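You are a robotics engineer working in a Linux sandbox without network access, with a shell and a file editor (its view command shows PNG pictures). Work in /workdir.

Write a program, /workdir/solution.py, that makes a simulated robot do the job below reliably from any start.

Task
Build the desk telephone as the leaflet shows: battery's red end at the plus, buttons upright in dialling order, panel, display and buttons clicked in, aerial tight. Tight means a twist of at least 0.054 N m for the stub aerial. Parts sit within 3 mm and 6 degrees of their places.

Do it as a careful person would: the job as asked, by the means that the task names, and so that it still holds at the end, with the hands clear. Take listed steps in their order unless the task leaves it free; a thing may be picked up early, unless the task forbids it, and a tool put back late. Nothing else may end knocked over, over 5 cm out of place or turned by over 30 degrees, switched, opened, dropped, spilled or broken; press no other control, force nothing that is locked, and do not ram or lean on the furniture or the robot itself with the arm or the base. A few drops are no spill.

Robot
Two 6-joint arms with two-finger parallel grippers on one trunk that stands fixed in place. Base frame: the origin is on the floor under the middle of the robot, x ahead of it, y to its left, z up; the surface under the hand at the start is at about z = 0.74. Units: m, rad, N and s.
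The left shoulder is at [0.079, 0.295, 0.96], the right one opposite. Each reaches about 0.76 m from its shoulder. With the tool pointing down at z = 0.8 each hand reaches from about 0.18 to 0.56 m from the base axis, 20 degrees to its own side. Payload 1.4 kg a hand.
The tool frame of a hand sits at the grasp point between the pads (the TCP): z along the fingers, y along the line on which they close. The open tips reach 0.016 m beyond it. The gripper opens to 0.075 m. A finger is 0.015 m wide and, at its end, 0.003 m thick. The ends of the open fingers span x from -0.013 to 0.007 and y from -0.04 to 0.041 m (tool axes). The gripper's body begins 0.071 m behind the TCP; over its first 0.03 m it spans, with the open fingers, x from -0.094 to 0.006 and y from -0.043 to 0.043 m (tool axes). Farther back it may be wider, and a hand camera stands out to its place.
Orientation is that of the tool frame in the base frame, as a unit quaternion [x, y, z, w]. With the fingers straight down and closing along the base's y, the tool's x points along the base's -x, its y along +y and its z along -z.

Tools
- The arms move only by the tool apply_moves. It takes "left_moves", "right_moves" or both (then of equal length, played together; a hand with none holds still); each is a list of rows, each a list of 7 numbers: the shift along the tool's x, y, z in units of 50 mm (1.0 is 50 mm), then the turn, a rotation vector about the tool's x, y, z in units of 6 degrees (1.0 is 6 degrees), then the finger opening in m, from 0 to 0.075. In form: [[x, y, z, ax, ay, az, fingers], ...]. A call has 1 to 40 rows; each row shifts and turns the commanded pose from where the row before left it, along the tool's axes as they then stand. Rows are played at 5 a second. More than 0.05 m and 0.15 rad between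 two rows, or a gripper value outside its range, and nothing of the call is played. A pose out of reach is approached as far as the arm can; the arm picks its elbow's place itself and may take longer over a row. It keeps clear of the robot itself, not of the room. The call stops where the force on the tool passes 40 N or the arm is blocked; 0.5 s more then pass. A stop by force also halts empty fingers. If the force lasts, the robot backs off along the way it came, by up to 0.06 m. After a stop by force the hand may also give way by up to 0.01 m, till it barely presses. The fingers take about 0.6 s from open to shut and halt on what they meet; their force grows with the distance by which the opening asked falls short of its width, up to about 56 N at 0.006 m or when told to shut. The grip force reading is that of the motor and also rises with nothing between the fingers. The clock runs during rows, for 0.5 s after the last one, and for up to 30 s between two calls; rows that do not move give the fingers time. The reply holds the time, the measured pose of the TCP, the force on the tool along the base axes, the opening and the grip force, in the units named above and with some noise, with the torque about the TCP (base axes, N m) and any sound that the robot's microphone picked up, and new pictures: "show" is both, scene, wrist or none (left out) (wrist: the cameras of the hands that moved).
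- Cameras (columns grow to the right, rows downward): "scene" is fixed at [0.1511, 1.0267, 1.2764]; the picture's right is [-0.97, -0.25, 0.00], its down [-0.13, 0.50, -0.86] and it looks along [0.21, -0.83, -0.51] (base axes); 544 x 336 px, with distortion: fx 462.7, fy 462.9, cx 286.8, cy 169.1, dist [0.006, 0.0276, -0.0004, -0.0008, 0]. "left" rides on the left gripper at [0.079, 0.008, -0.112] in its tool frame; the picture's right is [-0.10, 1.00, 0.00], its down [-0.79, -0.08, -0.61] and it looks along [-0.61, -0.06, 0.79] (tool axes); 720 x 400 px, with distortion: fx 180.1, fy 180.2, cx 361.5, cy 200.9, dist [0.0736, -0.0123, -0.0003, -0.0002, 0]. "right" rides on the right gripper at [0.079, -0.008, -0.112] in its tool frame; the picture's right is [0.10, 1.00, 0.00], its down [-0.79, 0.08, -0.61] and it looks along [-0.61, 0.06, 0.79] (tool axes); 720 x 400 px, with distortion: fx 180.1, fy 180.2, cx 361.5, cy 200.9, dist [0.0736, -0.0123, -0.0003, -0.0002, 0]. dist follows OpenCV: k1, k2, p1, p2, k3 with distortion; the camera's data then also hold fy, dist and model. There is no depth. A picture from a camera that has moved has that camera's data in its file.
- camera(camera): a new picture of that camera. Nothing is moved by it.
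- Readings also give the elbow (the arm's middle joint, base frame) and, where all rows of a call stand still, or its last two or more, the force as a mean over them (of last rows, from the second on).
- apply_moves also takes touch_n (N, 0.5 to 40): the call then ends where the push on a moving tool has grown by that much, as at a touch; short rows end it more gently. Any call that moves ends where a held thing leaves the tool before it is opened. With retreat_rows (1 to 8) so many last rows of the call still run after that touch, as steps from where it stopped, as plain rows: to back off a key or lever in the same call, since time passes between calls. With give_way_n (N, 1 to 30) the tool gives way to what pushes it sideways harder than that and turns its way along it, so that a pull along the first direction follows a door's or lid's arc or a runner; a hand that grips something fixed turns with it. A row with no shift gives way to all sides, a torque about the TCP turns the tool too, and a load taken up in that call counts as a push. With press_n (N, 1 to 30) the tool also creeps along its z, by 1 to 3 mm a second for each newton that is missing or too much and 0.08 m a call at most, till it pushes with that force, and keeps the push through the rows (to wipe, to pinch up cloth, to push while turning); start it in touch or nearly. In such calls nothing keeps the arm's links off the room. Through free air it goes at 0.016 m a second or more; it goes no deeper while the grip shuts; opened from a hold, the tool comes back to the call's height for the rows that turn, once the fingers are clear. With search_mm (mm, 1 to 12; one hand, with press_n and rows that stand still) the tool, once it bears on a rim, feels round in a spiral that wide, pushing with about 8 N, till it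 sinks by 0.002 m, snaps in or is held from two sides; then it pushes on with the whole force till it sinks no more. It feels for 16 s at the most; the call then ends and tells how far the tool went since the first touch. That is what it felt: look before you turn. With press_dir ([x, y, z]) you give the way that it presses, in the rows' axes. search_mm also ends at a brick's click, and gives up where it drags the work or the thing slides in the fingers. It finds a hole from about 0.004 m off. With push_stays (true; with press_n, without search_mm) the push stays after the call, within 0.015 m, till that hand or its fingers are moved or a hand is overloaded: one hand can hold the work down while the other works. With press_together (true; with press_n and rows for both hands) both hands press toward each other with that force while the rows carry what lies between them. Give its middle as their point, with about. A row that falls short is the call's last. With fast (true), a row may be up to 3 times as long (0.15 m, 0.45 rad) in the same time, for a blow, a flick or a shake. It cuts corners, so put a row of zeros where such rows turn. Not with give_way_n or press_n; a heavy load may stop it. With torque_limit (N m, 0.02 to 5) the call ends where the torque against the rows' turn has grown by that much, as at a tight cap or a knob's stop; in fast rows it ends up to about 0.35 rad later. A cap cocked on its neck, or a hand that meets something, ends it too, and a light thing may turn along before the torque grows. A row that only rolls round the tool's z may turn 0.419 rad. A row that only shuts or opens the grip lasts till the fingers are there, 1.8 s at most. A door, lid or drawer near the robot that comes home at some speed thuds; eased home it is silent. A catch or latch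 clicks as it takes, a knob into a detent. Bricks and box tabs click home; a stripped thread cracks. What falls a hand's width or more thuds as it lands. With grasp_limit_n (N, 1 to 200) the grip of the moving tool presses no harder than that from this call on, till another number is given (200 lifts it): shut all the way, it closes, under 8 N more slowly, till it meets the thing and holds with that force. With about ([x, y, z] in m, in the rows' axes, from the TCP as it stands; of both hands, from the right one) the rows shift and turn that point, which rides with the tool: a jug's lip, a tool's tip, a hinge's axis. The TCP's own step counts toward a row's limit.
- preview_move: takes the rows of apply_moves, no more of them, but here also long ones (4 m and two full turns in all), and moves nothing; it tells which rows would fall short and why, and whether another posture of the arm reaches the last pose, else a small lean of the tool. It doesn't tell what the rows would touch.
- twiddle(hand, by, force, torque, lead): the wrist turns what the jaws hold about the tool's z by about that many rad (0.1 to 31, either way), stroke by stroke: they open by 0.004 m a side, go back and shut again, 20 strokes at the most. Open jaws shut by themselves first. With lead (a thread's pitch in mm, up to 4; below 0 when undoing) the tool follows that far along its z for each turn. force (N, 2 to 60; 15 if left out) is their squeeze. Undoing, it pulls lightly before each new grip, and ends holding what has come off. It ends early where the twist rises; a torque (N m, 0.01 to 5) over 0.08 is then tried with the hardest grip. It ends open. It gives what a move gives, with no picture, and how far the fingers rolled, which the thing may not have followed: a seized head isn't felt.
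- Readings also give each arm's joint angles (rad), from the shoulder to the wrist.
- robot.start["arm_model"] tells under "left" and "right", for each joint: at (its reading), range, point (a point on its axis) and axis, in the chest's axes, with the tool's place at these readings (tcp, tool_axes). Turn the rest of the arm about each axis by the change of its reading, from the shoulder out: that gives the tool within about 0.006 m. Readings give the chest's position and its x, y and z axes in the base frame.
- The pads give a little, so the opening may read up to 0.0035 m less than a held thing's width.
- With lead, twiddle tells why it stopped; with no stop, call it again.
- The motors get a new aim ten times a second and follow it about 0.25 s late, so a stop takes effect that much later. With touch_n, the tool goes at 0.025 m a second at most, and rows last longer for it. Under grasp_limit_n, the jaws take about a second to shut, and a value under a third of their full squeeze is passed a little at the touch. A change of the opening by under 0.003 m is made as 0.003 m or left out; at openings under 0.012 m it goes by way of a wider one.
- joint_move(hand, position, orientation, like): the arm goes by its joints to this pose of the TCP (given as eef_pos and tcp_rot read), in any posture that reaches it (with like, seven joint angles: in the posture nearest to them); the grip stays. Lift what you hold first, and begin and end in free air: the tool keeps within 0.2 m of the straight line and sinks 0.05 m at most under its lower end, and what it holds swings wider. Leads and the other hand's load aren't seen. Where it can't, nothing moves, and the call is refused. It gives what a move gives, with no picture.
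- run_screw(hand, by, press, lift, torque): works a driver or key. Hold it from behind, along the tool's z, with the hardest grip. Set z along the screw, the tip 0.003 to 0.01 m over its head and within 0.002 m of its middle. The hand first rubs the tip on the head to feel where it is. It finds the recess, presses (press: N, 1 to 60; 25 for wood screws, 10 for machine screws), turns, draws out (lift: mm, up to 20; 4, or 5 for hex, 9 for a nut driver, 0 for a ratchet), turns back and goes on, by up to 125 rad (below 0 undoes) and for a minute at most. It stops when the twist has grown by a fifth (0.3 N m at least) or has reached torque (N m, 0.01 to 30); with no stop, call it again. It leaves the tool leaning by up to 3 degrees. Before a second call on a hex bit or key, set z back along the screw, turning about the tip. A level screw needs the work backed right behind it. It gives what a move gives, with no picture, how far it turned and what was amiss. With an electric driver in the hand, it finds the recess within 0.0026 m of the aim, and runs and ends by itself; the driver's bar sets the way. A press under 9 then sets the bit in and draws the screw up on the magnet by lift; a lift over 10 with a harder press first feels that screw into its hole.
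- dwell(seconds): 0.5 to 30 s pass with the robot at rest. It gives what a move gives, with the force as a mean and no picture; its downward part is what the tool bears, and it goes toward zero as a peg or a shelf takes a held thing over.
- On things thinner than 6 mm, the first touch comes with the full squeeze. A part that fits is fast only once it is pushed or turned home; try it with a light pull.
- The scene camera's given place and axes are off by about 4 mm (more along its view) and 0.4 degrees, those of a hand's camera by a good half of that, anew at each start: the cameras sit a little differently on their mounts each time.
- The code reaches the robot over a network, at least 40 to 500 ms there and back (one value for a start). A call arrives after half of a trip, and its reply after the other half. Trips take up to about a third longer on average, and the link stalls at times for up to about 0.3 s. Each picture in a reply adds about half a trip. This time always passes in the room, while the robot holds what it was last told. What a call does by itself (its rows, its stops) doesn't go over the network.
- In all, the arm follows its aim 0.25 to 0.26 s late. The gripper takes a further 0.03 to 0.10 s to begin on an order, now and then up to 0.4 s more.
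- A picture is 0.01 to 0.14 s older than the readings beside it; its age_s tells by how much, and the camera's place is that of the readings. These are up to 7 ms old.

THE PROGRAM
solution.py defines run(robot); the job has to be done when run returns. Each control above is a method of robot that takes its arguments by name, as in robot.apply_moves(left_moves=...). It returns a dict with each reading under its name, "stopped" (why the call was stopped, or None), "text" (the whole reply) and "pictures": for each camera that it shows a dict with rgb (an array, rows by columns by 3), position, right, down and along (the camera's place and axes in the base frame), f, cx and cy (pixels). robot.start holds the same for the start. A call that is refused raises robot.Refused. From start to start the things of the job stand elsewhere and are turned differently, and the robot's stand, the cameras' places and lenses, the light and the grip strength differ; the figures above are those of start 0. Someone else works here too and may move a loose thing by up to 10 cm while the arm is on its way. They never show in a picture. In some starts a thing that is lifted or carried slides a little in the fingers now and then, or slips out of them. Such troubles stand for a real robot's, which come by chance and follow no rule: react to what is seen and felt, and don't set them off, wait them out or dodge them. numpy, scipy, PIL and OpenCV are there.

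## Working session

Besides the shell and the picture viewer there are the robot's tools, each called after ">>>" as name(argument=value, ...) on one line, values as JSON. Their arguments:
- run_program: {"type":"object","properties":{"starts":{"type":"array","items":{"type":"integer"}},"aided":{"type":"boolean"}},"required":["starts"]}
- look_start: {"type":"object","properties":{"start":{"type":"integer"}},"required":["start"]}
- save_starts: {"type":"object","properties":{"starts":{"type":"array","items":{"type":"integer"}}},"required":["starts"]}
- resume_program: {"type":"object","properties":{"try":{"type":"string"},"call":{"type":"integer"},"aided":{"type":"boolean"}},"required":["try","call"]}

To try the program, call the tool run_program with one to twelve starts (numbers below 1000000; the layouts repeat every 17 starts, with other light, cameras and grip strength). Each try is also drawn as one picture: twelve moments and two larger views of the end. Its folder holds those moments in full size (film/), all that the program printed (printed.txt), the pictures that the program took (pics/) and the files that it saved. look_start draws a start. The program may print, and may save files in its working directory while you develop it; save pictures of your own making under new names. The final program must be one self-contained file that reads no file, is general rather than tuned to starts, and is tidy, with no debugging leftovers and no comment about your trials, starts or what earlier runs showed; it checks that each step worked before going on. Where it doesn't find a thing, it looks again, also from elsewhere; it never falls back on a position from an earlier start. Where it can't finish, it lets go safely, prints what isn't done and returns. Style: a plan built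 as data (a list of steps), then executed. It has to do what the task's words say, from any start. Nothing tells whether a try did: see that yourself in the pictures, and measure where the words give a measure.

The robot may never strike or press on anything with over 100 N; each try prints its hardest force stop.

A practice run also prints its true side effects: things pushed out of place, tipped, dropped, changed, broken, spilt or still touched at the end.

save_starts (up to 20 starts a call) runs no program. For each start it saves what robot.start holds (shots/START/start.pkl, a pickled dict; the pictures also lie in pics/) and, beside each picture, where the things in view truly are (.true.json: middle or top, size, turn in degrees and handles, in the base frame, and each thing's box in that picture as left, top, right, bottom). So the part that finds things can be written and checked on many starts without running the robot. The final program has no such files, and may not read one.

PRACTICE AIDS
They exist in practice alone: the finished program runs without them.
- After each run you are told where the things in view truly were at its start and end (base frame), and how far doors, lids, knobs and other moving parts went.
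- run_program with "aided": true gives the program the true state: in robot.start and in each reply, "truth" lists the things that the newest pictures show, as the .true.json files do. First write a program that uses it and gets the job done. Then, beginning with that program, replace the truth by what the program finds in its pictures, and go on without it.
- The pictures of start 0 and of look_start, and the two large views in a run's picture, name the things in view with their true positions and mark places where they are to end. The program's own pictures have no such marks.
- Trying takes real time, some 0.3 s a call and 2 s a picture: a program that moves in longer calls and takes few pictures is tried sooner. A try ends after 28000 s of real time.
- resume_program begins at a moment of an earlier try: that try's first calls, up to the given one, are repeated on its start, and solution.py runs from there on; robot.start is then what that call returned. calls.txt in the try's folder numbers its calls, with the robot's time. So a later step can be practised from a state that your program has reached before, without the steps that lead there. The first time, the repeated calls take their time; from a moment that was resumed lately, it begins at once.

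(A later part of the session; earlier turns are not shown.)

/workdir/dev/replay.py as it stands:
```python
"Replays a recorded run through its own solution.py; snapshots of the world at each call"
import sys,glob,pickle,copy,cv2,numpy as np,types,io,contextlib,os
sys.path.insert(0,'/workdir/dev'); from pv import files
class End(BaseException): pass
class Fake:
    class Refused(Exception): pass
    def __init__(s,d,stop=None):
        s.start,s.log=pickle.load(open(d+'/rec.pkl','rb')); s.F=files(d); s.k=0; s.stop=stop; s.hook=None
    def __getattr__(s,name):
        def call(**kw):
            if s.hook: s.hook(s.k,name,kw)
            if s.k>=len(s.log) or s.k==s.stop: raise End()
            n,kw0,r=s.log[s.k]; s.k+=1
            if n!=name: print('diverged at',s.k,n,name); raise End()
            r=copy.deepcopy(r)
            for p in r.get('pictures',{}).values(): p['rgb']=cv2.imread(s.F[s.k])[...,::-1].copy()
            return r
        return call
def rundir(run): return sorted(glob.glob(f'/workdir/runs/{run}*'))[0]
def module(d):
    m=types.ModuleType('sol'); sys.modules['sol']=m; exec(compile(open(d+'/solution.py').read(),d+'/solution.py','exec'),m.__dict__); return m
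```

```bash
cd /workdir; cat src/h_arm.py src/f_calib.py src/i_room.py
```

```text
# ---------------------------------------------------------------- moving an arm

RESTS = {"left": flat_pose(0.24, 0.45, 1.0, 30) @ spin("y", 180), "right": shift(0.25, -0.31, 1.0) @ spin("y", 180)}
SWAYS = [(3, 0), (-3, 0), (0, 3), (0, -3), (4, -3), (4, 3), (-4, 3), (-4, -3)]  # mm along the tool's x and y


class Trouble(Exception):
    """A step did not go as it should."""


class Halted(Trouble):
    """A move was stopped on its way."""


class Sounds(list):
    """The words for what has been heard since a part was last taken up."""

    @property
    def clicked(self):
        return self.count("snap") + self.count("click") > self.count("pop")


def tool_reading(reply, side):
    return pose(reply[side + "_eef_pos"], Rotation.from_quat(reply[side + "_tcp_rot"]).as_matrix())


class Arm:
    """One arm. `T` is where its tool truly is; `read` and `aim` are its measured and its commanded pose.

    The part that is `held` by its `grip` lies at `hold` in the tool's frame, where pictures show it with `clearness`.
    """

    def __init__(self, robot, side, sounds):
        start = robot.start
        self.robot, self.side, self.sounds = robot, side, sounds
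        self.chain = Chain(start["arm_model"][side], pose(start["chest position"], np.array(start["chest axes"]).T))
        self.calibration = Calibration(self.chain)
        self.take(start)
        self.aim, self.opening = self.read, OPEN
        self.mount = inverse(self.read) @ View(start["pictures"][side]).T
        self.held = self.hold = self.grip = self.clearness = None

    def take(self, reply):
        self.reply = reply
        self.read = tool_reading(reply, self.side)
        self.sounds += re.findall("[a-z]+", reply.get("heard") or "")
        self.width = reply[self.side + "_width"]
        self.push = reply.get(self.side + "_mean force", reply[self.side + "_force"])[2]

    @property
    def T(self):
        return self.calibration.truth(self.read)[0]

    @property
    def holding(self):
        return self.held is not None and self.width > max(self.held.kind.widths[self.grip] - 0.006, 0.0012)

    def own_view(self, view):
        """A picture of this hand's camera in the tool's frame, where only the gripper hides anything."""
        own = view.from_hand(self.mount)
        own.blockers = [Body(gripper(round(self.width / MM)), np.eye(4))]
        return own

    def fit_held(self, view, hold, doubt=None):
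        """Fits the held part to a picture, given how it may lie off a hold, about the pinch. Also returns the support."""
        pinch = lever(shift(z=TIP / 2), hold)
        body = Body(self.held.shape, hold, None if doubt is None else pinch @ doubt @ pinch.T)
        support = adjust([self.own_view(view)], [body], (1,) if doubt is None else (3, 2, 1.5, 1, 1))[0][0]
        return body.T, support

    def watch_held(self, view, slides=range(13)):
        """Keeps the known hold unless the picture clearly shows that the part has slid or pivoted between the jaws.

        It may have slid down by one of the `slides` (mm). It pivots only under its weight, unless it may have been
        pushed up. Returns whether the part shows at all.
        """
        own, shape, before = self.own_view(view), self.held.shape, self.fit_held(view, self.hold)[1]
        downward = np.r_[-self.T[2, :3] * [1, 0, 1], 0, 0, 0] * MM
        doubt = spread(0.3, [0.4, 2, 0.4]) + 4 * np.outer(downward, downward)
        hold, after = self.fit_held(view, self.hold, doubt)
        if slides and after < 0.75 * self.clearness:
            options, shown = [], len(own.seen(Body(shape, self.hold)))
            for pitch in np.arange(-20, 21) * 2:
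                body = Body(shape, shift(z=TIP / 2) @ spin("y", pitch) @ shift(z=-TIP / 2) @ self.hold)
                sinking = (body.middle - apply(self.hold, shape.middle)) @ downward[:3] / MM
                if min(slides) < 0 or sinking >= 0.008 * abs(pitch) * DEG:
                    scores, amount = agreement([own], body, np.outer(slides, downward), 12)
                    options += [(score / amount, 0.006 * abs(pitch) + 0.01 * abs(slide), nudge(body.T, slide * downward))
                                for score, slide in zip(scores, slides)]
            merit = after + 0.1
            for _, oddness, guess in sorted(options, key=lambda option: option[1] - option[0])[:4]:
                other, support = self.fit_held(view, guess, doubt + spread([0.7, 0, 0.7], 0))
                support *= min(1.0, len(own.seen(Body(shape, other))) / max(1, shown))
                if support - oddness > merit:
                    hold, after, merit = other, support, support - oddness
        moved = own.project(apply(hold, shape.points)) - own.project(apply(self.hold, shape.points))
        note('      held %.2f -> %.2f' % (before, after), mmdeg(gap(hold, self.hold)), '%.2f' % ((after - before) * np.sqrt(2 * np.mean(moved ** 2))))  #D
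        if after > before + 0.1 and (after - before) * np.sqrt(2 * np.mean(moved ** 2)) > 0.4:
            self.hold = hold
        return max(before, after) > min(0.3, 0.5 * self.clearness)

    def command(self, aims, rest=0, **options):
        """Leads the commanded pose through the aims, in straight lines, and stays for `rest` rows."""
        rows = []
        for aim in aims:
            start, change = self.aim, gap(aim, self.aim)
            count = int(max(1, np.ceil(np.linalg.norm(change[:3]) / 0.047), np.ceil(np.linalg.norm(change[3:]) / 0.14)))
            for k in range(count):
                step = inverse(self.aim) @ nudge(start, change * (k + 1) / count)
                along, about = step[:3, 3].round(4), rotvec(step).round(4)
                rows.append([*(along / 0.05).tolist(), *(about / (6 * DEG)).tolist(), self.opening])
                self.aim = self.aim @ pose(along, rotation(about))
        rows += [[0, 0, 0, 0, 0, 0, self.opening]] * rest
        for first in range(0, len(rows), 40):
            self.take(self.robot.apply_moves(**{self.side + "_moves": rows[first:first + 40]}, **options))
            short, missing = any("out of reach" in key for key in self.reply), gap(self.aim, self.read)
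            far = np.linalg.norm(missing[:3]) > 0.025 or np.linalg.norm(missing[3:]) > 7 * DEG
            if self.reply["stopped"] or short:
                note('   SHORT', mmdeg(missing), extra(self.reply))  #D
                self.aim = self.read
                if self.reply["stopped"] or far or first + 40 < len(rows):
                    raise Halted(f"the {self.side} arm was held up: {self.reply['stopped'] or 'out of reach'}")
            if self.held and not self.holding:
                raise Trouble(f"the {self.held.name} has left the fingers")

    def mend_aim(self):
        """In free air: allows for rows that the robot has cut short, which leaves its aim about where the tool is."""
        lag = gap(self.aim, self.read)
        if np.linalg.norm(lag[:3]) > 0.011 or np.linalg.norm(lag[3:]) > 3.5 * DEG:
            note('   MEND', mmdeg(lag))  #D
            self.aim = self.read

    def set_fingers(self, opening, rest=3):
        self.opening = float(np.clip(opening, 0, OPEN))
        self.command([], rest)

    def step(self, T, rise=0.0, rest=2):
        """Moves the aim by what lies between the tool and a true pose nearby.

        With `rise` it comes down from that far above, so that the joints' friction acts alike every time.
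        """
        target = self.calibration.reading(T)
        if self.chain.solve(target)[1] < -0.12:
            raise Trouble(f"the {self.side} arm can't reach there")
        aim = nudge(self.aim, gap(target, self.read))
        if np.linalg.norm(gap(aim, target)[:3]) > 0.022:
            raise Trouble(f"something is in the {self.side} hand's way")
        self.command([shift(z=rise * share) @ aim for share in ((1, 1, 0.75, 0.5, 0.25, 0) if rise else (0,))], rest)

    def within_reach(self, T):
        """T, or where the arm has no room for that, T with the tool leaning a little to or from the shoulder."""
        sideways = unit(np.cross(UP, T[:3, 3] - self.chain.points[0]))
        poses = np.array([nudge(T, np.r_[0, 0, 0, lean * DEG * sideways]) for lean in (0, -2, 2, -4, 4, -7, 7, -11, 11)])
        return poses[np.minimum(self.calibration.postures(poses)[1], 0.03).argmax()]

    def lift(self, height):
        goal = self.calibration.reading(self.within_reach(shift(z=height) @ self.T))
        try:
            self.command([goal])
        except Halted:
            if self.held or "left the tool" not in str(self.reply["stopped"]):
                raise
            self.command([goal])

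    def error(self, T, point):
        """By how much a point of the tool has still to move to be where it is at T."""
        return apply(T, point) - apply(self.T, point)

    def settle(self, T, within=1.0, turn=1.0, point=(0, 0, TIP), tries=6):
        """Corrects till a point of the tool is `within` so many mm of where it is at T, and the tool within `turn`
        degrees. Returns whether it got there."""
        for attempt in range(tries + 1):
            error = self.error(T, point)
            askew = np.linalg.norm(gap(T, self.T)[3:]) > turn * DEG and attempt < tries / 2
            if not askew and np.linalg.norm(error * [1, 1, 0.5]) < within * MM * (1 + 0.1 * attempt):
                return True
            if attempt < tries:
                sideways = unit(np.cross(UP, self.T[:3, 3] - self.chain.points[0]))
                held_back = (error - sideways * (sideways @ error)) * (0.4 if np.linalg.norm(error) < 0.004 else 0)
                self.step(shift(*-held_back) @ (T if askew else shift(*error) @ self.T), 0.008)
                if self.push > 12:
                    raise Trouble(f"the {self.side} hand came down on something")
        return False

    def press(self, force):
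        """Pushes down in steps, up to that force or till something clicks."""
        start, depth = self.aim, 0.0
        downward = gap(self.calibration.reading(shift(z=-0.01) @ self.T), self.read) / 0.01
        while not self.sounds.clicked and self.push < force - 1 and depth < 0.035:
            depth += np.clip((force - self.push) / 3000, 0.0015, 0.004)
            self.command([nudge(start, downward * depth)], 3)
            note('      press %.1f' % (depth / MM), self.reply.get(self.side + '_mean force'), (self.T[:3, 3] / MM).round(1), extra(self.reply))  #D

    def feel(self, seat, is_in):
        """Bears on what the held part has met, and sways toward its seat and then to one side after another, till
        its offset from the seat says that it `is_in`."""
        def offset():
            return (self.T @ self.hold - seat)[:3, 3]

        self.press(8)
        homeward, swayed = -offset() * [1, 1, 0], np.zeros(3)
        sways = apply(spin("z", yaw_of(self.T)), np.c_[SWAYS, np.zeros(len(SWAYS))] * MM)
        for sway in (unit(homeward) * min(np.linalg.norm(homeward) + 0.003, 0.006), *sways):
            if self.sounds.clicked or is_in(offset()):
                break
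            self.command([shift(*sway - swayed + (self.push - 7) / 2500 * UP) @ self.aim], 2)
            note('      sway', sway / MM, self.reply.get(self.side + '_mean force'), (offset() / MM).round(1), extra(self.reply))  #D
            swayed = sway
            self.press(7)
        if swayed.any():
            self.command([shift(*-swayed / 2) @ self.aim], 2)

    def ease(self):
        """Takes back most of a push, but never so much that the hand pulls."""
        if self.push > 5:
            self.command([nudge(self.read, gap(self.aim, self.read) * 4 / self.push)], 2)


# ---------------------------------------------------------------- where an arm truly is

class Calibration:
    """Learns from located pictures how an arm's true pose departs from its readings.

    Every link may sit a little askew and every joint gives under the weight beyond it. What is left
    over in the last picture is taken to hold for postures near that picture's.
    """

    noise = spread(0.6, 0.12)

    def __init__(self, chain):
        self.chain = chain
        self.pivots = np.vstack([chain.points, chain.tool[:3, 3]])
        links = [spread(15, 1.0)] + [spread(1.5, 0.25) for _ in range(5)] + [spread(4, 0.5)]
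        for link, axis in zip(links, chain.axes):
            link[3:, 3:] += np.outer(axis, axis) * (2.5 * DEG) ** 2
        self.prior = block_diag(*links, np.diag(np.full(6, 0.02 ** 2)))
        self.values, self.covariance = np.zeros(len(self.prior)), self.prior
        self.sightings = []
        self.left_over = np.zeros(6), self.noise, chain.home

    def model(self, q, derive=True):
        """The tool's poses for the postures q (n by 6), and their derivatives by the values."""
        chain = self.chain
        frames = np.array(chain.links(q)[1:])
        places = np.einsum("jnab,jb->jna", frames[..., :3, :3], chain.points) + frames[..., :3, 3]
        axes = np.einsum("jnab,jb->jna", frames[..., :3, :3], chain.axes)
        hand = frames[5, :, :3, :3] @ (chain.wrist + chain.tool[:3, 3]) / 2 + frames[5, :, :3, 3]
        loads = np.array([sum(np.einsum("na,na->n", np.cross(mass - places[j], -UP), axes[j])
                              for mass in (places[2], places[3], hand)[np.clip(j - 1, 0, 2):]) for j in range(6)])
        F, stages = np.tile(np.eye(4), (len(q), 1, 1)), []
        for j, (pivot, error) in enumerate(zip(self.pivots, self.values[:42].reshape(7, 6))):
            stages.append((F[:, :3, :3], F[:, :3, :3] @ (pivot + error[:3]) + F[:, :3, 3]))
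            F = F @ pose(pivot + error[:3], rotation(error[3:])) @ shift(*-pivot)
            if j < 6:
                F = F @ turns_about(chain.axes[j], pivot, q[:, j] - chain.home[j] + self.values[42 + j] * loads[j])
        T = F @ chain.tool
        if not derive:
            return T
        J = np.zeros((len(q), 6, len(self.values)))
        for j, (turn, place) in enumerate(stages):
            J[:, :3, 6 * j:6 * j + 3] = J[:, 3:, 6 * j + 3:6 * j + 6] = turn
            J[:, :3, 6 * j + 3:6 * j + 6] = np.cross(turn, (T[:, :3, 3] - place)[:, :, None], axis=1)
            if j < 6:
                J[:, :, 42 + j] = J[:, :, 6 * j + 3:6 * j + 6] @ chain.axes[j] * loads[j][:, None]
        return T, J

    def truth(self, read):
        """The true pose of the tool for a pose that is read, and its covariance."""
        q = self.chain.solve(read)[0]
        T, J = (item[0] for item in self.model(q[None]))
        rest, doubt, posture = self.left_over
        near = np.exp(-np.linalg.norm(q - posture) / 0.5)
        return nudge(T, near * rest), J @ self.covariance @ J.T + near ** 2 * doubt + (1.1 - near ** 2) * self.noise

    def reading(self, T):
        """The pose that is read when the tool truly is at T."""
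        read = T
        for _ in range(4):
            read = read @ inverse(self.truth(read)[0]) @ T
        return read

    def postures(self, T):
        """Roughly the joint angles that take the tool to many true poses, and their room as in Chain.solve."""
        q, room = self.chain.solve(T)
        near = room > -0.35
        if near.any():
            read = self.chain.forward(q[near]) @ np.linalg.inv(self.model(q[near], False)) @ T[near]
            q[near], room[near] = self.chain.solve(read)
        return q, room

    def move_tool(self, change):
        """Takes in that the tool lies elsewhere on the hand than the sightings so far assumed."""
        self.sightings = [(q, T @ change, weight) for q, T, weight in self.sightings]
        self.fit()

    def learn(self, read, T, information):
        """Takes in that the tool was seen at T, as surely as the information matrix says."""
        weight = np.linalg.solve(np.eye(6) + information @ self.noise, information)
        self.sightings.append((self.chain.solve(read)[0], T, (weight + weight.T) / 2))
        self.fit()

    def fit(self):
        postures, seen, weights = map(np.array, zip(*self.sightings))
        stiffness = np.linalg.inv(self.prior)
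        for step in range(4):
            poses, J = self.model(postures)
            errors = np.c_[seen[:, :3, 3] - poses[:, :3, 3],
                           Rotation.from_matrix(seen[:, :3, :3] @ poses[:, :3, :3].transpose(0, 2, 1)).as_rotvec()]
            misfit = np.einsum("na,nab,nb->n", errors, weights, errors)
            trusted = J.transpose(0, 2, 1) @ (weights / (1 + (step > 0) * misfit / 25)[:, None, None])
            if step < 3:
                self.covariance = np.linalg.inv(stiffness + (trusted @ J).sum(0))
                self.values += self.covariance @ (np.einsum("nka,na->k", trusted, errors) - stiffness @ self.values)
        self.chain.narrow((self.values[:36].reshape(6, 6)[:, 3:] * self.chain.axes).sum(1))
        gain = self.noise @ weights[-1]
        self.left_over = gain @ errors[-1], self.noise - gain @ self.noise, postures[-1]


# ---------------------------------------------------------------- keeping clear of things

STAND = 0.16, 0.857  # how far ahead and how high the robot's own platform reaches


class Relief:
    """How high things stand over each millimetre of the table, also with every thing grown sideways."""

    size = np.array([1100, 1500])
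    growths = {"fine": 2, "coarse": 11, "links": 45}

    def __init__(self, mat, bodies, columns=()):
        self.origin = mat.T[:2, 3] - [0.6, 0.75]
        ahead, left = np.ix_(*(self.origin[k] + np.arange(self.size[k]) * MM for k in (0, 1)))
        x, y = ahead - mat.T[0, 3], left - mat.T[1, 3]
        table = np.where((abs(x) < 0.175) & (abs(y) < 0.43), MAT_TOP, MAT_TOP - MAT_THICKNESS)
        leaflet = np.clip((x - 0.21) * 1.75, 0, 0.28) * (abs(y) < 0.22)
        wall, clutter, stand = 2.0 * (y < -0.565), 0.12 * (y > 0.58), 0.12 * ((ahead < STAND[0]) & (abs(left) < 0.44))
        heights = (table + leaflet + wall + clutter + stand).astype(np.float32)
        outlines = [apply(body.T, corners) for body in bodies for corners in body.shape.corners] + list(columns)
        for corners in sorted(outlines, key=lambda points: points[:, 2].max()):
            cv2.fillConvexPoly(heights, cv2.convexHull(np.array(self.cells(corners)[::-1], np.int32).T.copy()),
                               float(corners[:, 2].max()))
        self.maps = {name: cv2.dilate(heights, np.ones((2 * grow + 1,) * 2, np.uint8))
                     for name, grow in self.growths.items()}

    def cells(self, points):
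        return tuple(np.clip(np.rint((points[..., k] - self.origin[k]) / MM), 0, self.size[k] - 1).astype(np.int32)
                     for k in (0, 1))

    def over(self, name, poses, points):
        """For each pose, the least height of the points (given in its axes) over what is below them."""
        placed = (points.astype(np.float32) @ poses[:, :3, :3].transpose(0, 2, 1).astype(np.float32)
                  + poses[:, None, :3, 3].astype(np.float32))
        return (placed[..., 2] - self.maps[name][self.cells(placed)]).min(1)

    def links_clear(self, chain, q):
        frames, spots = chain.links(q), chain.points
        least = [self.over("links", frames[link], np.array(points)) for link, points in (
            (3, np.linspace(spots[2], spots[3], 5)), (4, [spots[3], 2 * spots[4] - chain.wrist]),
            (6, [chain.wrist, (2 * chain.wrist + chain.tool[:3, 3]) / 3]))]
        return np.min(least, axis=0) - 0.045

    def clearance(self, arm, tools, q, opening, fine=True):
        """How high each of the tool's poses keeps the arm over everything, less the margins its bulkier parts need."""
        fingers, body = hand_points(round(opening / MM))
        read = arm.chain.forward(q)
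        corners = body @ read[:, :3, :3].transpose(0, 2, 1) + read[:, None, :3, 3]
        off_stand = np.linalg.norm(np.maximum(corners[..., ::2] - STAND, 0), axis=-1).min(1) - 0.02
        return np.min([self.over("fine" if fine else "coarse", tools, fingers), self.over("coarse", tools, body) - 0.004,
                       self.links_clear(arm.chain, q), off_stand], axis=0)
```

```bash
cd /workdir; cat src/k_find.py src/m_look.py
```

```text
# ---------------------------------------------------------------- finding parts in pictures

class Overhead:
    """Pictures laid over each other on a level plane, as maps of tints and of edges in cells of 2 mm."""

    cell = 2 * MM

    def __init__(self, views, low, high, height):
        self.low, self.size = low, np.array([fft.next_fast_len(int(n / 4)) * 4 for n in (high - low) / self.cell + 4])
        xs, ys = (low[k] + (np.arange(self.size[k] // 4) * 4 + 1.5) * self.cell for k in (0, 1))
        points = grid(xs, ys, [height]).reshape(len(xs), len(ys), 3)
        fine, coarse = tuple(self.size[::-1] * 2), tuple(self.size[::-1])
        total, weights = 0.0, 1e-3
        for view in views:
            pixels = cv2.resize(view.project(points).astype(np.float32), fine)
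            clear = cv2.remap(1 - view.blocked, pixels, None, cv2.INTER_NEAREST)
            sight = view.T[:3, 3] - points
            weight = cv2.resize((0.04 * sight[..., 2] / np.linalg.norm(sight, axis=2) ** 3).astype(np.float32) ** 2, coarse)
            weight *= cv2.resize(cv2.erode(clear, np.ones((5, 5))), coarse, interpolation=cv2.INTER_NEAREST)
            tones = cv2.remap(view.tones, pixels, None, cv2.INTER_LINEAR)
            dx, dy = (cv2.Sobel(tones, -1, *order, scale=1 / 8) for order in ((0, 1), (1, 0)))
            xx, xy, yy = (cv2.transform(product, np.ones((1, 3))) for product in (dx * dx, dx * dy, dy * dy))
            edges = np.dstack([xx - yy, 2 * xy]) / (xx + yy + 0.003)[..., None]
            edges, tones = (cv2.resize(image, coarse, interpolation=cv2.INTER_AREA) for image in (edges, tones))
            total, weights = total + np.dstack([view.tints(tones), edges]) * weight[..., None], weights + weight
        self.spectra = fft.rfft2(np.moveaxis(total / weights[..., None], 2, 0).astype(np.float32))

    def sweep(self, channel, points, weights):
        """For every cell, the weighted sum of a map at points round it."""
        kernel = np.zeros(self.size, np.float32)
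        np.add.at(kernel, tuple(np.rint(-points[:, :2].T / self.cell).astype(int) % self.size[:, None]), weights)
        return self.spectra[channel] * fft.rfft2(kernel)

    def match(self, kind, side, height):
        """For every cell, how well a part lying on that side has its middle there, and the yaw at which it does."""
        centred = side @ shift(*-kind.shape.middle)
        corners = apply(centred, kind.shape.hull)[:, :2]
        corners = corners[ConvexHull(corners).vertices]
        outline, normals = [], []
        for a, b in zip(corners, np.roll(corners, -1, axis=0)):
            count = int(round(np.linalg.norm(b - a) / MM))
            outline += [(*a + (b - a) * (k + 0.5) / count, 0) for k in range(count)]
            normals += [np.arctan2(*(b - a)[::-1]) + np.pi / 2] * count
        if kind in (BASE, PANEL):
            level = abs(kind.shape.points[:, 2] - height * MM) < MM
            outline = apply(centred, kind.shape.points[level])
            normals = np.arctan2(*kind.shape.tangents[level, 1::-1].T) + np.pi / 2
        steps = 1 if len(kind.twins) > 2 and side[2, 2] > 0.5 else int(np.pi * kind.shape.radius / 0.004) * 2
        best, yaws = np.zeros(self.size), np.zeros(self.size)
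        for yaw in np.arange((steps + 1) // 2 if kind in (BUTTON, AERIAL, HANDSET, BOARD) else steps) * 360 / steps:
            turn, doubled = spin("z", yaw), 2 * (np.array(normals) + yaw * DEG)
            edges = sum(self.sweep(-2 + k, apply(turn, outline), wave(doubled) / len(outline))
                        for k, wave in enumerate((np.cos, np.sin)))
            tints = sum(self.sweep(tint, apply(turn @ centred, points), 1 / len(points) / len(kind.paint))
                        for points, tint in kind.paint)
            score = fft.irfft2(edges, self.size) * fft.irfft2(tints, self.size) ** 2
            yaws[score > best], best = yaw, np.maximum(score, best)
        return best, yaws


def nearest(views, point, count):
    """The pictures that show a point from nearest."""
    views = [view for view in views if view.shows(point[None])[0]]
    return sorted(views, key=lambda view: np.linalg.norm(view.T[:3, 3] - point))[:count]


def painted(part, views):
    """How well the pictures show a part's tints."""
    shares = []
    for points, tint in part.kind.paint:
        points = apply(part.T, points)
        found = np.concatenate([[]] + [view.tints(view.sample(points[None], view.tones)[0])[view.shows(points), tint]
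                                       for view in views])
        shares += [found.mean()] if len(found) else []
    return np.mean(shares) if shares else 0.0


def covered(bodies, points):
    """Which points lie within the outline of one of the bodies, seen from above."""
    inside = np.zeros(len(points), bool)
    for body in bodies:
        planes = ConvexHull(apply(body.T, body.shape.hull)[:, :2]).equations
        inside |= (points[:, :2] @ planes[:, :2].T + planes[:, 2]).max(1) < 0.005
    return inside


class Finder:
    """Searches a stretch of the table, as some pictures show it, for parts that are not yet accounted for."""

    def __init__(self, world, views, middle=None, span=1.0):
        self.world, self.views = world, views
        centre = world.mat.T[:2, 3]
        middle = centre if middle is None else middle[:2]
        self.low = np.maximum(middle - span, centre - MAT.high[:2] - 0.04)
        self.high = np.minimum(middle + span, centre + MAT.high[:2] + 0.06)
        self.overheads = {}

    def overhead(self, height):
        if height not in self.overheads:
            self.overheads[height] = Overhead(self.views, self.low - 0.05, self.high + 0.05, MAT_TOP + height * MM)
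        return self.overheads[height]

    def candidates(self, kind, count):
        """The places (x, y) that look most like a kind's middle, with the yaw for each of its sides."""
        scores, yaws = map(np.array, zip(*(self.overhead(height).match(kind, side, height) for side, height in kind.sides)))
        ahead = self.low[0] - 0.05 + np.arange(scores.shape[1]) * Overhead.cell - self.world.mat.T[0, 3]
        score = scores.max(0) * (1 - 0.5 * ramp(abs(ahead), 0.18, 0.2))[:, None]
        cells = np.argwhere((score > 0.06) & (score == cv2.dilate(score, np.ones((11, 11)))))
        places = self.low - 0.05 + cells * Overhead.cell
        taken = self.world.lying() + self.world.fixtures * (kind is not BOARD)
        free = ((places > self.low) & (places < self.high)).all(1) & ~covered(taken, places)
        order = [k for k in np.argsort(-score[tuple(cells.T)]) if free[k]][:count]
        return [(places[k], yaws[:, cells[k, 0], cells[k, 1]], score[tuple(cells[k])]) for k in order]

    def examine(self, kind, place, yaws):
        """The best fit of a kind about a place, with its merit."""
        views, fits = nearest(self.views, np.r_[place, MAT_TOP + 0.01], 4), [(0.0, None)]
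        for view in views:
            view.blockers = self.world.lying()
        for (side, _), yaw in zip(kind.sides, yaws):
            for turn in {BASE: (0, 90, 180, 270), BUTTON: (0, 90), PANEL: (0, 180), AERIAL: (0, 180)}.get(kind, (0,)):
                trial = Part("", kind)
                trial.T, trial.raised = flat_pose(*place, 0, yaw + turn) @ side @ shift(*-kind.shape.middle), side[2, 3]
                fits.append((self.world.refit(trial, views, 22 if kind is BASE else 5) * painted(trial, views), trial))
        return max(fits, key=lambda fit: fit[0])

    def find(self, parts):
        """Gives the parts, which are all of one kind, the best places that are convincing."""
        kind = parts[0].kind
        candidates = self.candidates(kind, len(parts) + 3 + len(parts) // 2)
        fits = [self.examine(kind, place, yaws) for place, yaws, _ in candidates]
        note(parts[0].name, ' '.join('%.2f/%.2f' % (c[2], f[0]) for c, f in zip(candidates, fits)))  #D
        waiting = list(parts)
        fits = [(merit * likeness ** 0.3, trial) for (merit, trial), (*_, likeness) in zip(fits, candidates)]
        for merit, trial in sorted(fits, key=lambda fit: -fit[0]):
            if waiting and merit > 0.25 and not covered(self.world.lying(), trial.middle[None])[0]:
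                part = waiting.pop(0)
                part.T, part.raised, part.leeway = trial.T, trial.raised, trial.leeway


# ---------------------------------------------------------------- looking round, and looking for what has gone astray

# For the right hand, and mirrored for the left: from the mat's middle ahead and sideways (m), height, yaw, pitch
SURVEY = [(-0.06, -0.26, 0.89, 0, -10), (0.0, -0.34, 0.86, -60, 0), (0.03, -0.30, 0.85, 10, 20),
          (-0.03, -0.29, 0.85, 85, -10), (-0.09, -0.16, 0.85, -60, -15), (0.02, -0.12, 0.85, 25, 10),
          (-0.06, -0.06, 0.86, 75, -5)]
OUTLOOKS = np.array([spin("z", yaw) @ spin("y", 180 - pitch) for yaw in range(0, 360, 30) for pitch in (0, 25, 45)])
LARGE_TO_SMALL = BASE, CASED, PANEL, HANDSET, BOARD, DISPLAY, BATTERY, SPEAKER, AERIAL, BUTTON


def clear_way(world, arm):
    """Sends the other arm to its rest."""
    other = world.other(arm)
    if np.linalg.norm(other.T[:3, 3] - RESTS[other.side][:3, 3]) > 0.04:
        world.travel(other, RESTS[other.side])


def viewpoint(world, arm, ahead, sideways, height, yaw, pitch):
    """The tool's pose for a look at the mat, drawn toward the shoulder as far as the reach demands."""
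    wanted = flat_pose(*(world.mat.T[:2, 3] + [ahead, sideways]), height, yaw) @ spin("y", 180 - pitch)
    homeward = np.r_[0.33, arm.chain.points[0, 1], height] - wanted[:3, 3]
    poses = np.array([shift(*share * homeward) @ wanted for share in np.linspace(0, 1, 21)])
    q, room = arm.calibration.postures(poses)
    free = world.relief(arm).clearance(arm, poses, q, OPEN, False)
    return poses[np.argmax((room > 0.1) & (free > 0.02))]


def look_round(world, arm):
    """Pictures of an arm's half of the mat from several viewpoints, with the fingers open."""
    clear_way(world, arm)
    arm.opening, mirror, views = OPEN, -1 if arm.side == "left" else 1, []
    for ahead, sideways, height, yaw, pitch in SURVEY:
        world.travel(arm, viewpoint(world, arm, ahead, sideways * mirror, height, yaw * mirror, pitch))
        views.append(world.look(arm))
    return views


def sharpness(arm, relief, cameras, points, normals):
    """How many pixels a millimetre of each spot's surface takes up for each pose of a hand's camera (0 if hidden)."""
    sights = cameras[:, None, :3, 3] - points
    local = -sights @ cameras[:, :3, :3]
    depth = np.maximum(local[..., 2], 0.01)
    inside = (abs(local[..., 0]) < 1.45 * depth) & (abs(local[..., 1]) < 0.85 * depth)
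    sharp = inside * np.maximum((unit(sights) * normals).sum(-1) - 0.2, 0) / 0.8 * 0.18 / depth
    index = np.nonzero(sharp > 0.3)
    hidden = gripper(round(OPEN / MM)).hides(arm.mount[:3, 3], apply(arm.mount, local[index]), 0.008)
    for way in (0.004, 0.012, 0.02, 0.03, 0.045) if relief else ():
        passed = (points + 0.004 * normals)[index[1]] + way * unit(sights[index])
        hidden |= passed[:, 2] - 0.003 * (1 - normals[index[1], 2]) < relief.maps["fine"][relief.cells(passed)]
    sharp[index] *= ~hidden
    return sharp * (sharp > 0.3)


def look_at(world, points, normals=UP, weights=1.0, before=(), enough=1.0):
    """A picture that shows spots well, the first of them for sure, and not from where those `before` were taken.

    Sharper than `enough` pixels a millimetre they need not be. Returns None if no hand can take one.
    """
    normals, choices = np.broadcast_to(normals, points.shape), []
    steps = np.arange(-4, 5) * 0.03
    eyes = grid(steps, steps, MAT_TOP + np.array([0.06, 0.08, 0.11, 0.145, 0.18, 0.23])) + points[0] * [1, 1, 0]
    novelty = np.prod([np.ones(len(eyes))] + [ramp(np.linalg.norm(eyes - view.T[:3, 3], axis=1), 0.01, 0.07)
                                               for view in before], axis=0)
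    for arm in world.arms.values():
        relief = world.relief(arm)
        cameras = np.tile(OUTLOOKS @ arm.mount, (len(eyes), 1, 1, 1))
        cameras[..., :3, 3] = eyes[:, None]
        cameras = cameras.reshape(-1, 4, 4)
        sharp = np.minimum(sharpness(arm, relief if normals[0, 2] < 0.5 else None, cameras, points, normals), enough)
        scores = (sharp ** 2 * weights).sum(1) * (sharp[:, 0] > 0.55 * min(1.0, enough)) * novelty.repeat(len(OUTLOOKS))
        tools = cameras[scores > 0] @ inverse(arm.mount)
        near = arm.chain.solve(tools)[1] > -0.1
        tools, scores = tools[near], scores[scores > 0][near]
        scores *= 1 - 0.3 * np.linalg.norm(tools[:, :3, 3] - arm.T[:3, 3], axis=1) - 0.1 * (1 + tools[:, 2, 2])
        for index in np.array_split(np.argsort(-scores), len(scores) // 600 + 1) if len(scores) else ():
            q, room = arm.calibration.postures(tools[index])
            fit = index[(room > 0.08) & (relief.clearance(arm, tools[index], q, OPEN, False) > 0.012)]
            if len(fit):
                choices.append((scores[fit[0]], arm, tools[fit[0]]))
                break
    if not choices:
        return None
    _, arm, tool = max(choices, key=lambda choice: choice[0])
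    clear_way(world, arm)
    arm.opening = OPEN
    world.travel(arm, tool)
    return world.look(arm)


def find_missing(world, finder):
    for kind in LARGE_TO_SMALL:
        parts = [part for part in world.missing() if part.kind is kind]
        if parts:
            finder.find(parts)


def search(world, views, middle=None, span=1.0):
    """Looks for the missing parts in some pictures, and in further ones of the likeliest places."""
    for closer in range(4):
        finder = Finder(world, views, middle, span)
        find_missing(world, finder)
        if not world.missing() or closer == 3:
            return
        for place, *_ in finder.candidates(world.missing()[0].kind, 1 + closer)[-2:]:
            view = look_at(world, np.r_[place, MAT_TOP + 0.01][None], before=views)
            views = views + [view] * bool(view)


def seek(world):
    """Finds the parts that have gone astray: round where they last were, and else all over the table."""
    for part in world.missing():
        if part.T is None and part.last_seen is not None:
            print(f"Looking for the {part.name}.")
            spots = np.r_[[(0, 0, 0)], grid(*[(-0.09, -0.03, 0.03, 0.09)] * 2, [0])] + [*part.last_seen[:2], MAT_TOP]
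            views, weights = [], np.ones(len(spots))
            for _ in range(3):
                view = look_at(world, spots, weights=weights, before=views, enough=0.8)
                if view:
                    views.append(view)
                    weights *= np.where(view.shows(spots) & ~view.hidden(spots), 0.4, 1)
            if views:
                search(world, views, part.last_seen, 0.13)
    if world.missing():
        search(world, [view for arm in world.arms.values() for view in look_round(world, arm)])
    if world.missing():
        raise Trouble("can't find the " + ", the ".join(part.name for part in world.missing()))


def account(world):
    """Makes sure of the parts that the latest pictures have not borne out."""
    for _ in range(6):
        for part in world.lying():
            if part.misses:
                near = part.middle
                view = look_at(world, near[None], enough=1.1 if part.shape.radius < 0.05 else 0.8)
                support = world.refit(part, [view]) * painted(part, [view]) ** 0.5 if view else 0.0
                note(' check', part.name, '%.2f' % support, (part.middle - near) / MM)  #D
                part.misses = 0
                if support < 0.45:
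                    part.lose(near)
        if not world.missing():
            return
        seek(world)


def study(world, name):
    """Reads the loose buttons till it is clear which one has that name and which way it lies, as far as they show."""
    views = collections.defaultdict(list)
    while True:
        name_buttons(world)
        doubtful = [part for part in world.lying() if part.kind is BUTTON and part.margins[1] < CERTAIN]
        if world.parts[name] not in doubtful:
            return
        faces = [(part, part.T @ flip) for part in doubtful for flip in FLIPS[:1 if part.margins[0] > CERTAIN else 3:2]]
        faces = [(part, T) for part, T in faces if T[2, 2] > -0.5]
        waiting = [(part, T) for part, T in faces if len(views[part, tuple(T[:3, 2].round())]) < 2]
        if not waiting:
            return
        part, top = max(waiting, key=lambda face: (face[0].name == name, face[0].margins[0]))
        tried, tops = views[part, tuple(top[:3, 2].round())], np.array([top] + [T for _, T in faces])
        view = look_at(world, tops[:, :3, 3] + 0.017 * tops[:, :3, 2], tops[:, :3, 2], np.r_[3, np.ones(len(faces))],
                       tried, 1.4)
        note(' study', part.name, np.round(part.margins), len(doubtful), 'seen' if view else 'no view')  #D
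        tried += [view] if view else [None, None]


def survey(world):
    """Finds the mat and every part on it, and learns how the arms and their cameras truly sit."""
    start = world.robot.start
    world.find_mat(world.arms["left"], start["pictures"]["left"], tool_reading(start, "left"))
    views = []
    for arm in world.arms.values():
        views += look_round(world, arm)
        world.find_fingers(arm, views[-len(SURVEY):])
    find_missing(world, Finder(world, views))
    for part in world.lying():
        part.trust(5)
    sources, views = [view.source for view in views], None
    views = world.locate_anew(sources)
    for part in world.parts.values():
        part.lose(None)
    search(world, views)
    seek(world)
    board = world.parts["board"]
    if abs(wrap(yaw_of(board.T) + 90)) > 90:
        board.T = board.T @ spin("z", 180)
    world.fixtures = [Body(rails_shape(), board.T)] if board.raised else []
    for view in views:
        view.blockers = world.lying()
        for part in view.blockers:
            if part.kind is BUTTON:
                read_button(view, part)
```

```bash
cd /workdir; cat src/d_view.py; cat dev/mk.sh dev/resume.sh dev/state.py; ls dev
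```

```text
# ---------------------------------------------------------------- pictures and fitting shapes to them

Profiles = collections.namedtuple("Profiles", "points share rate place strength contrast")
PALE, DARK, GREEN, RED, BRIGHT, OTHER = range(6)


def ramp(values, low, high):
    return np.clip((values - low) / (high - low), 0, 1)


def spread(along, about):
    """A pose's covariance from its deviations in mm and degrees (one figure or three each)."""
    return np.diag(np.r_[np.ones(3) * along * MM, np.ones(3) * about * DEG] ** 2)


def lever(origin, point):
    """Turns a nudge about `origin` into the same motion as a nudge about `point`."""
    A = np.eye(6)
    A[:3, 3:] = -np.cross(np.eye(3), point[:3, 3] - origin[:3, 3])
    return A


class Body:
    """A shape at a believed pose. Without a `doubt` (covariance) a fit leaves it where it is."""

    def __init__(self, shape, T, doubt=None):
        self.shape, self.T, self.doubt = shape, T, doubt

    @property
    def middle(self):
        return apply(self.T, self.shape.middle)


class View:
    """A picture with its lens and its camera's believed pose."""

    def __init__(self, picture):
        self.rgb = picture["rgb"]
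        self.focal = np.array([picture["f"], picture.get("fy", picture["f"])])
        self.centre = np.array([picture["cx"], picture["cy"]])
        self.lens = np.array(picture.get("dist", np.zeros(5)), float)
        axes = Rotation.from_matrix(np.array([picture["right"], picture["down"], picture["along"]]).T)
        self.T = pose(picture["position"], axes.as_matrix())
        self.doubt = self.mat_tone = None
        self.blocked = np.zeros(self.rgb.shape[:2], np.uint8)
        self.blockers = []

    def smooth(self):
        return cv2.GaussianBlur(self.rgb.astype(np.float32), (0, 0), 0.6)

    def blue(self):
        red, green, blue = cv2.split(cv2.GaussianBlur(self.smooth, (0, 0), 1.0))
        return cv2.morphologyEx(np.minimum(blue - red, 3 * (blue - green)) / (blue + red + 20), cv2.MORPH_CLOSE,
                                np.ones((5, 5)))

    def tones(self):
        return np.log(self.smooth + 8)

    def tints(self, tones):
        """How far tones are pale, dark, green, red, pale or green, and anything but the mat's blue (on the last axis)."""
        red, green, blue = np.moveaxis(tones - self.mat_tone, -1, 0)
        greenness, light = green - (red + blue) / 2, (red + green + blue) / 3
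        is_green, is_red = ramp(greenness, 0.1, 0.2), ramp(-greenness, 0.2, 0.35)
        other = np.maximum(ramp(red - blue, 0.12, 0.35), is_green)
        plain = other * (1 - is_green) * (1 - is_red)
        pale, dark = plain * ramp(light, -0.1, 0.2), plain * ramp(-light, -0.15, 0.1)
        return np.stack([pale, dark, is_green, is_red, pale + is_green, other], -1)

    def from_hand(self, mount):
        """The same picture in the tool's frame, with nothing counted as hidden."""
        view = copy.copy(self)
        view.T, view.doubt, view.blocked, view.blockers = mount, None, np.zeros_like(self.blocked), []
        return view

    def project(self, points):
        local = (points - self.T[:3, 3]) @ self.T[:3, :3]
        depth = np.maximum(local[..., 2], 1e-3)
        x, y = local[..., 0] / depth, local[..., 1] / depth
        k1, k2, p1, p2, k3 = self.lens
        r2 = np.minimum(x * x + y * y, 6.0)
        scale = 1 + r2 * (k1 + r2 * (k2 + r2 * k3))
        u = x * scale + 2 * p1 * np.clip(x * y, -6, 6) + p2 * (r2 + 2 * np.minimum(x * x, 6))
        v = y * scale + 2 * p2 * np.clip(x * y, -6, 6) + p1 * (r2 + 2 * np.minimum(y * y, 6))
        return np.stack([u, v], -1) * self.focal + self.centre

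    def rays(self, pixels):
        K = np.array([[self.focal[0], 0, self.centre[0]], [0, self.focal[1], self.centre[1]], [0, 0, 1]])
        flat = cv2.undistortPointsIter(np.array(pixels, float).reshape(-1, 1, 2), K, self.lens, None, None,
                                       (cv2.TERM_CRITERIA_COUNT, 20, 0))[:, 0]
        return unit(np.c_[flat, np.ones(len(flat))]) @ self.T[:3, :3].T

    def shows(self, points):
        """Which points lie in the picture and are not behind the gripper."""
        u, v = np.moveaxis(self.project(points), -1, 0)
        rows, columns = self.blocked.shape
        inside = (u > 4) & (v > 4) & (u < columns - 5) & (v < rows - 5)
        return inside & (self.blocked[(v * inside).astype(int), (u * inside).astype(int)] == 0)

    def hidden(self, points, but=()):
        hidden = np.zeros(len(points), bool)
        for body in self.blockers:
            if not any(body is other for other in but):
                back = inverse(body.T)
                hidden |= body.shape.hides(apply(back, self.T[:3, 3]), apply(back, points), 0.3 * MM)
        return hidden

    def sample(self, points, image=None):
        pixels = self.project(points).astype(np.float32)
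        return cv2.remap(self.smooth if image is None else image, pixels, None, cv2.INTER_CUBIC,
                         borderMode=cv2.BORDER_REPLICATE)

    def seen(self, body, but=()):
        """The indices of a body's edge points that should show."""
        shape = body.shape
        eye = apply(inverse(body.T), self.T[:3, 3])
        index = np.flatnonzero(shape.facing(eye))
        index = index[self.shows(apply(body.T, shape.points[index]))]
        index = index[~shape.hides(eye, shape.points[index])]
        return index[~self.hidden(apply(body.T, shape.points[index]), (body, *but))]

    def profiles(self, body, index, reach, image=None):
        """Looks across a body's edges, `reach` pixels to either side, in half pixels."""
        points = apply(body.T, body.shape.points[index])
        pixels = self.project(points)
        rates = np.stack([self.project(points + 1e-5 * axis) - pixels for axis in np.eye(3)], -1) / 1e-5
        along = np.einsum("nij,nj->ni", rates, body.shape.tangents[index] @ body.T[:3, :3].T)
        density = np.minimum(1.0, np.linalg.norm(along, axis=1) * body.shape.spacing * MM / 2.5)
        along = unit(along)
        across = along[:, ::-1] * [-1, 1]
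        offsets = np.arange(-np.ceil(reach) - 2.5, np.ceil(reach) + 2.6, 0.5)
        spots = pixels[:, None] + offsets[:, None] * across[:, None]
        profile = sum(cv2.remap(self.smooth if image is None else image, (spots + k * along[:, None]).astype(np.float32),
                                None, cv2.INTER_CUBIC, borderMode=cv2.BORDER_REPLICATE) for k in (-1, 0, 1)) / 3
        profile = profile.reshape(len(points), len(offsets), -1)
        step = np.linalg.norm(profile[:, 5:-3] - profile[:, 3:-5], axis=2)
        light = profile.mean(2)
        ridge = 2 * light[:, 4:-4] - light[:, :-8] - light[:, 8:]
        is_line = body.shape.kind[index, None] == LINE
        response = np.where(is_line, ridge, step)
        before, here, after = response[:, :-2], response[:, 1:-1], response[:, 2:]
        contrast = np.where(is_line, light[:, 5:-5] - np.maximum(light[:, 1:-9], light[:, 9:-1]), here)
        contrast = np.maximum(contrast, 0) / (4 + 0.05 * np.abs(light[:, 5:-5]))
        strength = ((here > before) & (here >= after)) * contrast ** 2 / (1 + contrast ** 2)
        place = offsets[5:-5] + np.clip(0.25 * (before - after) / np.minimum(before - 2 * here + after, -1e-6), -.25, .25)
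        return Profiles(points, density * body.shape.weight[index], np.einsum("ni,nij->nj", across, rates), place,
                        strength, contrast)

    def edges(self, body, index, width, image=None):
        """For edge points: the points, the pixels to the likeliest edge across them, its strength, their shares
        and the pixels across per metre."""
        found = self.profiles(body, index, 2 * width, image)
        best = np.arange(len(index)), (found.strength * (1 + 0.15 * np.log1p(found.contrast))
                                       * np.exp(-0.5 * (found.place / width) ** 2)).argmax(1)
        return found.points, found.place[best], found.strength[best], found.share, found.rate


def agreement(views, body, changes, reach):
    """How much of a body's edges lies on the pictures' edges after each of many nudges about its middle, of up to
    `reach` mm, and how much edge there was to see."""
    scores, amount = np.zeros(len(changes)), 1e-6
    for view in views:
        index = view.seen(body)
        if len(index):
            found = view.profiles(body, index, 2 * reach + 2)
            soft = np.pad(found.strength, ((0, 0), (3, 3)))
            soft = np.max([np.roll(soft, k, axis=1) * np.exp(-0.2 * k * k) for k in range(-2, 3)], axis=0)
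            rates, amount = np.c_[found.rate, np.cross(found.points - body.middle, found.rate)], amount + found.share.sum()
            for some in np.array_split(np.arange(len(changes)), len(changes) // 500 + 1):
                columns = np.clip(np.rint(2 * rates @ changes[some].T) + soft.shape[1] // 2, 0, soft.shape[1] - 1)
                scores[some] += found.share @ np.take_along_axis(soft, columns.astype(int), 1)
    return scores, amount


def snap(views, body, reach):
    """The level nudge, up to `reach` mm, that lays most of a body's edges on the pictures' edges.

    Also returns by how much that raises their share, and how much edge there was to see.
    """
    steps = np.arange(-reach, reach + 1) * MM
    turns = steps[abs(steps) < min(reach - 0.5, 600 / reach ** 2) * MM] / body.shape.radius
    changes = grid(steps, steps, [0], [0], [0], turns)
    scores, amount = agreement(views, body, changes, reach)
    distances = np.hypot(np.linalg.norm(changes[:, :2], axis=1), changes[:, 5] * body.shape.radius)
    best = np.argmax(scores / amount - 0.05 * distances / (reach * MM))
    change = lever(pose(body.middle), body.T) @ changes[best]
    return change, (scores[best] - scores[distances < 1.1 * MM].max()) / amount, amount


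def adjust(views, bodies, widths, channel=None, believed=None):
    """Moves the doubtful ones among views and bodies till the bodies' edges lie on the pictures' edges.

    Each of them gets `sure`, the covariance that is left. Returns, for each body, the share of its
    edges that the pictures bear out and how much edge there was to see.
    """
    free = [item for item in (*views, *bodies) if item.doubt is not None]
    slots = {id(item): slice(6 * k, 6 * k + 6) for k, item in enumerate(free)}
    believed = [(believed or {}).get(item, item.T) for item in free]
    prior = block_diag(*[np.linalg.inv(item.doubt) for item in free]) if free else np.zeros((0, 0))
    information, visible = prior, {}
    for round_, width in enumerate(widths):
        rows, offsets, weights, shares, owners = [np.zeros((0, len(prior)))], [[]], [[]], [[]], [[]]
        for view, (k, body) in itertools.product(views, enumerate(bodies)):
            if round_ % 3 == 0:
                visible[id(view), k] = view.seen(body)
            if len(visible[id(view), k]):
                points, offset, strength, share, rate = view.edges(body, visible[id(view), k], width,
                                                                   channel and channel(view))
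                row = np.zeros((len(points), len(prior)))
                for item, sign in ((view, -1), (body, 1)):
                    if item.doubt is not None:
                        row[:, slots[id(item)]] = sign * np.c_[rate, np.cross(points - item.T[:3, 3], rate)]
                for gathered, new in zip((rows, offsets, weights, shares, owners),
                                         (row, offset, strength * share, share, np.full(len(points), k))):
                    gathered.append(new)
        rows, offsets, weights, shares, owners = map(np.concatenate, (rows, offsets, weights, shares, owners))
        pull = prior @ np.concatenate([[]] + [gap(T, item.T) for T, item in zip(believed, free)])
        step = np.zeros(len(prior))
        for tolerance in (1.0, 0.7, 0.5, 0.5):
            trust = weights / (1 + ((offsets - rows @ step) / (tolerance * width)) ** 2) ** 2 / (0.5 * width) ** 2
            information = prior + rows.T @ (rows * trust[:, None])
            step = np.linalg.solve(information, pull + rows.T @ (trust * offsets))
        for item in free:
            item.T = nudge(item.T, step[slots[id(item)]])
    covariance = np.linalg.inv(information)
    for item in free:
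        item.sure = covariance[slots[id(item)], slots[id(item)]]
    borne = weights * np.exp(-0.5 * ((offsets - rows @ step) / 0.6) ** 2)
    amounts = np.bincount(owners.astype(int), shares, len(bodies))
    return np.bincount(owners.astype(int), borne, len(bodies)) / (amounts + 1e-6), amounts


def overlap(view, mat, doubt):
    """The nudge of the camera, within its doubt, that lays the mat's outline most tightly round the picture's blue."""
    random = np.random.default_rng(0)
    v, u = random.integers(view.blocked.shape, size=(9000, 2)).T
    v, u = v[view.blocked[v, u] == 0], u[view.blocked[v, u] == 0]
    vote = 1.15 * ramp(view.blue[v, u] / np.percentile(view.blue[v, u], 97), 0.4, 0.6) - 0.15
    rays, middle, scatter = view.rays(np.c_[u, v]).T.astype(np.float32), np.zeros(6), doubt
    for _ in range(14):
        changes = middle + random.standard_normal((160, 6)) @ np.linalg.cholesky(scatter).T
        turned = Rotation.from_rotvec(changes[:, 3:]).as_matrix().astype(np.float32) @ rays
        eyes = (view.T[:3, 3] + changes[:, :3] - mat.T[:3, 3]).astype(np.float32)[..., None]
        hits = abs(eyes[:, :2] + turned[:, :2] * eyes[:, 2:] / np.maximum(-turned[:, 2:], 1e-3))
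        scores = ((hits[:, 0] < mat.shape.high[0]) & (hits[:, 1] < mat.shape.high[1])) @ vote
        best = changes[np.argsort((changes @ np.linalg.inv(doubt) * changes).sum(1) - scores)[:24]]
        scatter = 0.2 * scatter + 0.8 * (best - middle).T @ (best - middle) / len(best)
        middle = best.mean(0)
    return middle


def grid(*axes):
    return np.array(list(itertools.product(*axes)), float)
#!/bin/bash
# mk.sh [dev files]: development build;  mk.sh final: the clean one
cd /workdir
if [ "$1" = final ]; then cat src/*.py | grep -v '#D$' > solution.py
else cat src/*.py > solution.py; printf '\n\nmain = run\n' >> solution.py; cat "$@" dev/harness.py >> solution.py; fi
python -m py_compile solution.py
#!/bin/bash
# resume.sh RUN 'step title part' [steps] [extra.py]: a build that goes on from that step's saved state; prints the call
cd /workdir
python - "$@" <<'P'
import sys,pickle,base64,glob
d=sorted(glob.glob(f'/workdir/runs/{sys.argv[1]}*'))[0]; S=pickle.load(open(d+'/states.pkl','rb'))
n=[k for k,v in S.items() if sys.argv[2] in v[0]][0]
open('/tmp/state.py','w').write('STATE = %r\nSTEPS = %s\n'%(base64.b85encode(S[n][1]),sys.argv[3] if len(sys.argv)>3 else 99)); print(d,'call',n,S[n][0],len(S[n][1]))
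P
dev/mk.sh /tmp/state.py ${@:4}
"state(run, title): the World at a step's start, under the present code"
import sys; sys.path.insert(0,'/workdir/dev')
from replay import *
import zlib
def state(run,title,m=None):
    m=m or module('/workdir'); d=rundir(run); S=pickle.load(open(d+'/states.pkl','rb'))
    n=[k for k,v in S.items() if title in v[0]][0]
    F=Fake(d); F.k=n; R=m.Rec(F); R.n=n
    t,W=m.Unpk(io.BytesIO(zlib.decompress(S[n][1]))).load()
    for name,fresh in m.all_parts().items():
        for k,v in vars(fresh).items():
            if k in ('seat','depth','spot') or not hasattr(W.parts[name],k): setattr(W.parts[name],k,v)
    m.note=lambda *a: print(*a)
    return m,W
ba.py
ba0.py
calls.py
data.py
ex1.py
ex10.py
ex11.py
ex12.py
ex2.py
ex3.py
ex4.py
ex5.py
ex6.py
ex7.py
ex8.py
ex9.py
exlib.py
g_collect.py
g_collect8.py
g_make.py
grips.py
harness.py
held_collect.py
ins.py
kin0.py
known0.py
lib0.py
load.py
mk.sh
models.py
n.sh
pv.py
replay.py
resume.sh
save.sh
sheet.py
snap.py
state.py
t_drift.py
t_drift2.py
t_false.py
t_find.py
t_fing.py
t_fing2.py
t_hand.py
t_held.py
t_held2.py
t_held3.py
t_held4.py
t_lag.py
t_lag2.py
t_look.py
t_over.py
t_ph.py
t_plan.py
t_rails.py
t_read.py
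t_sup.py
t_why.py
t_why2.py
t_why3.py
track.py
tw_lib.py
tw_lib2.py
v5.py
vis0.py
widths.py
x_aer.py
xarm.py
```

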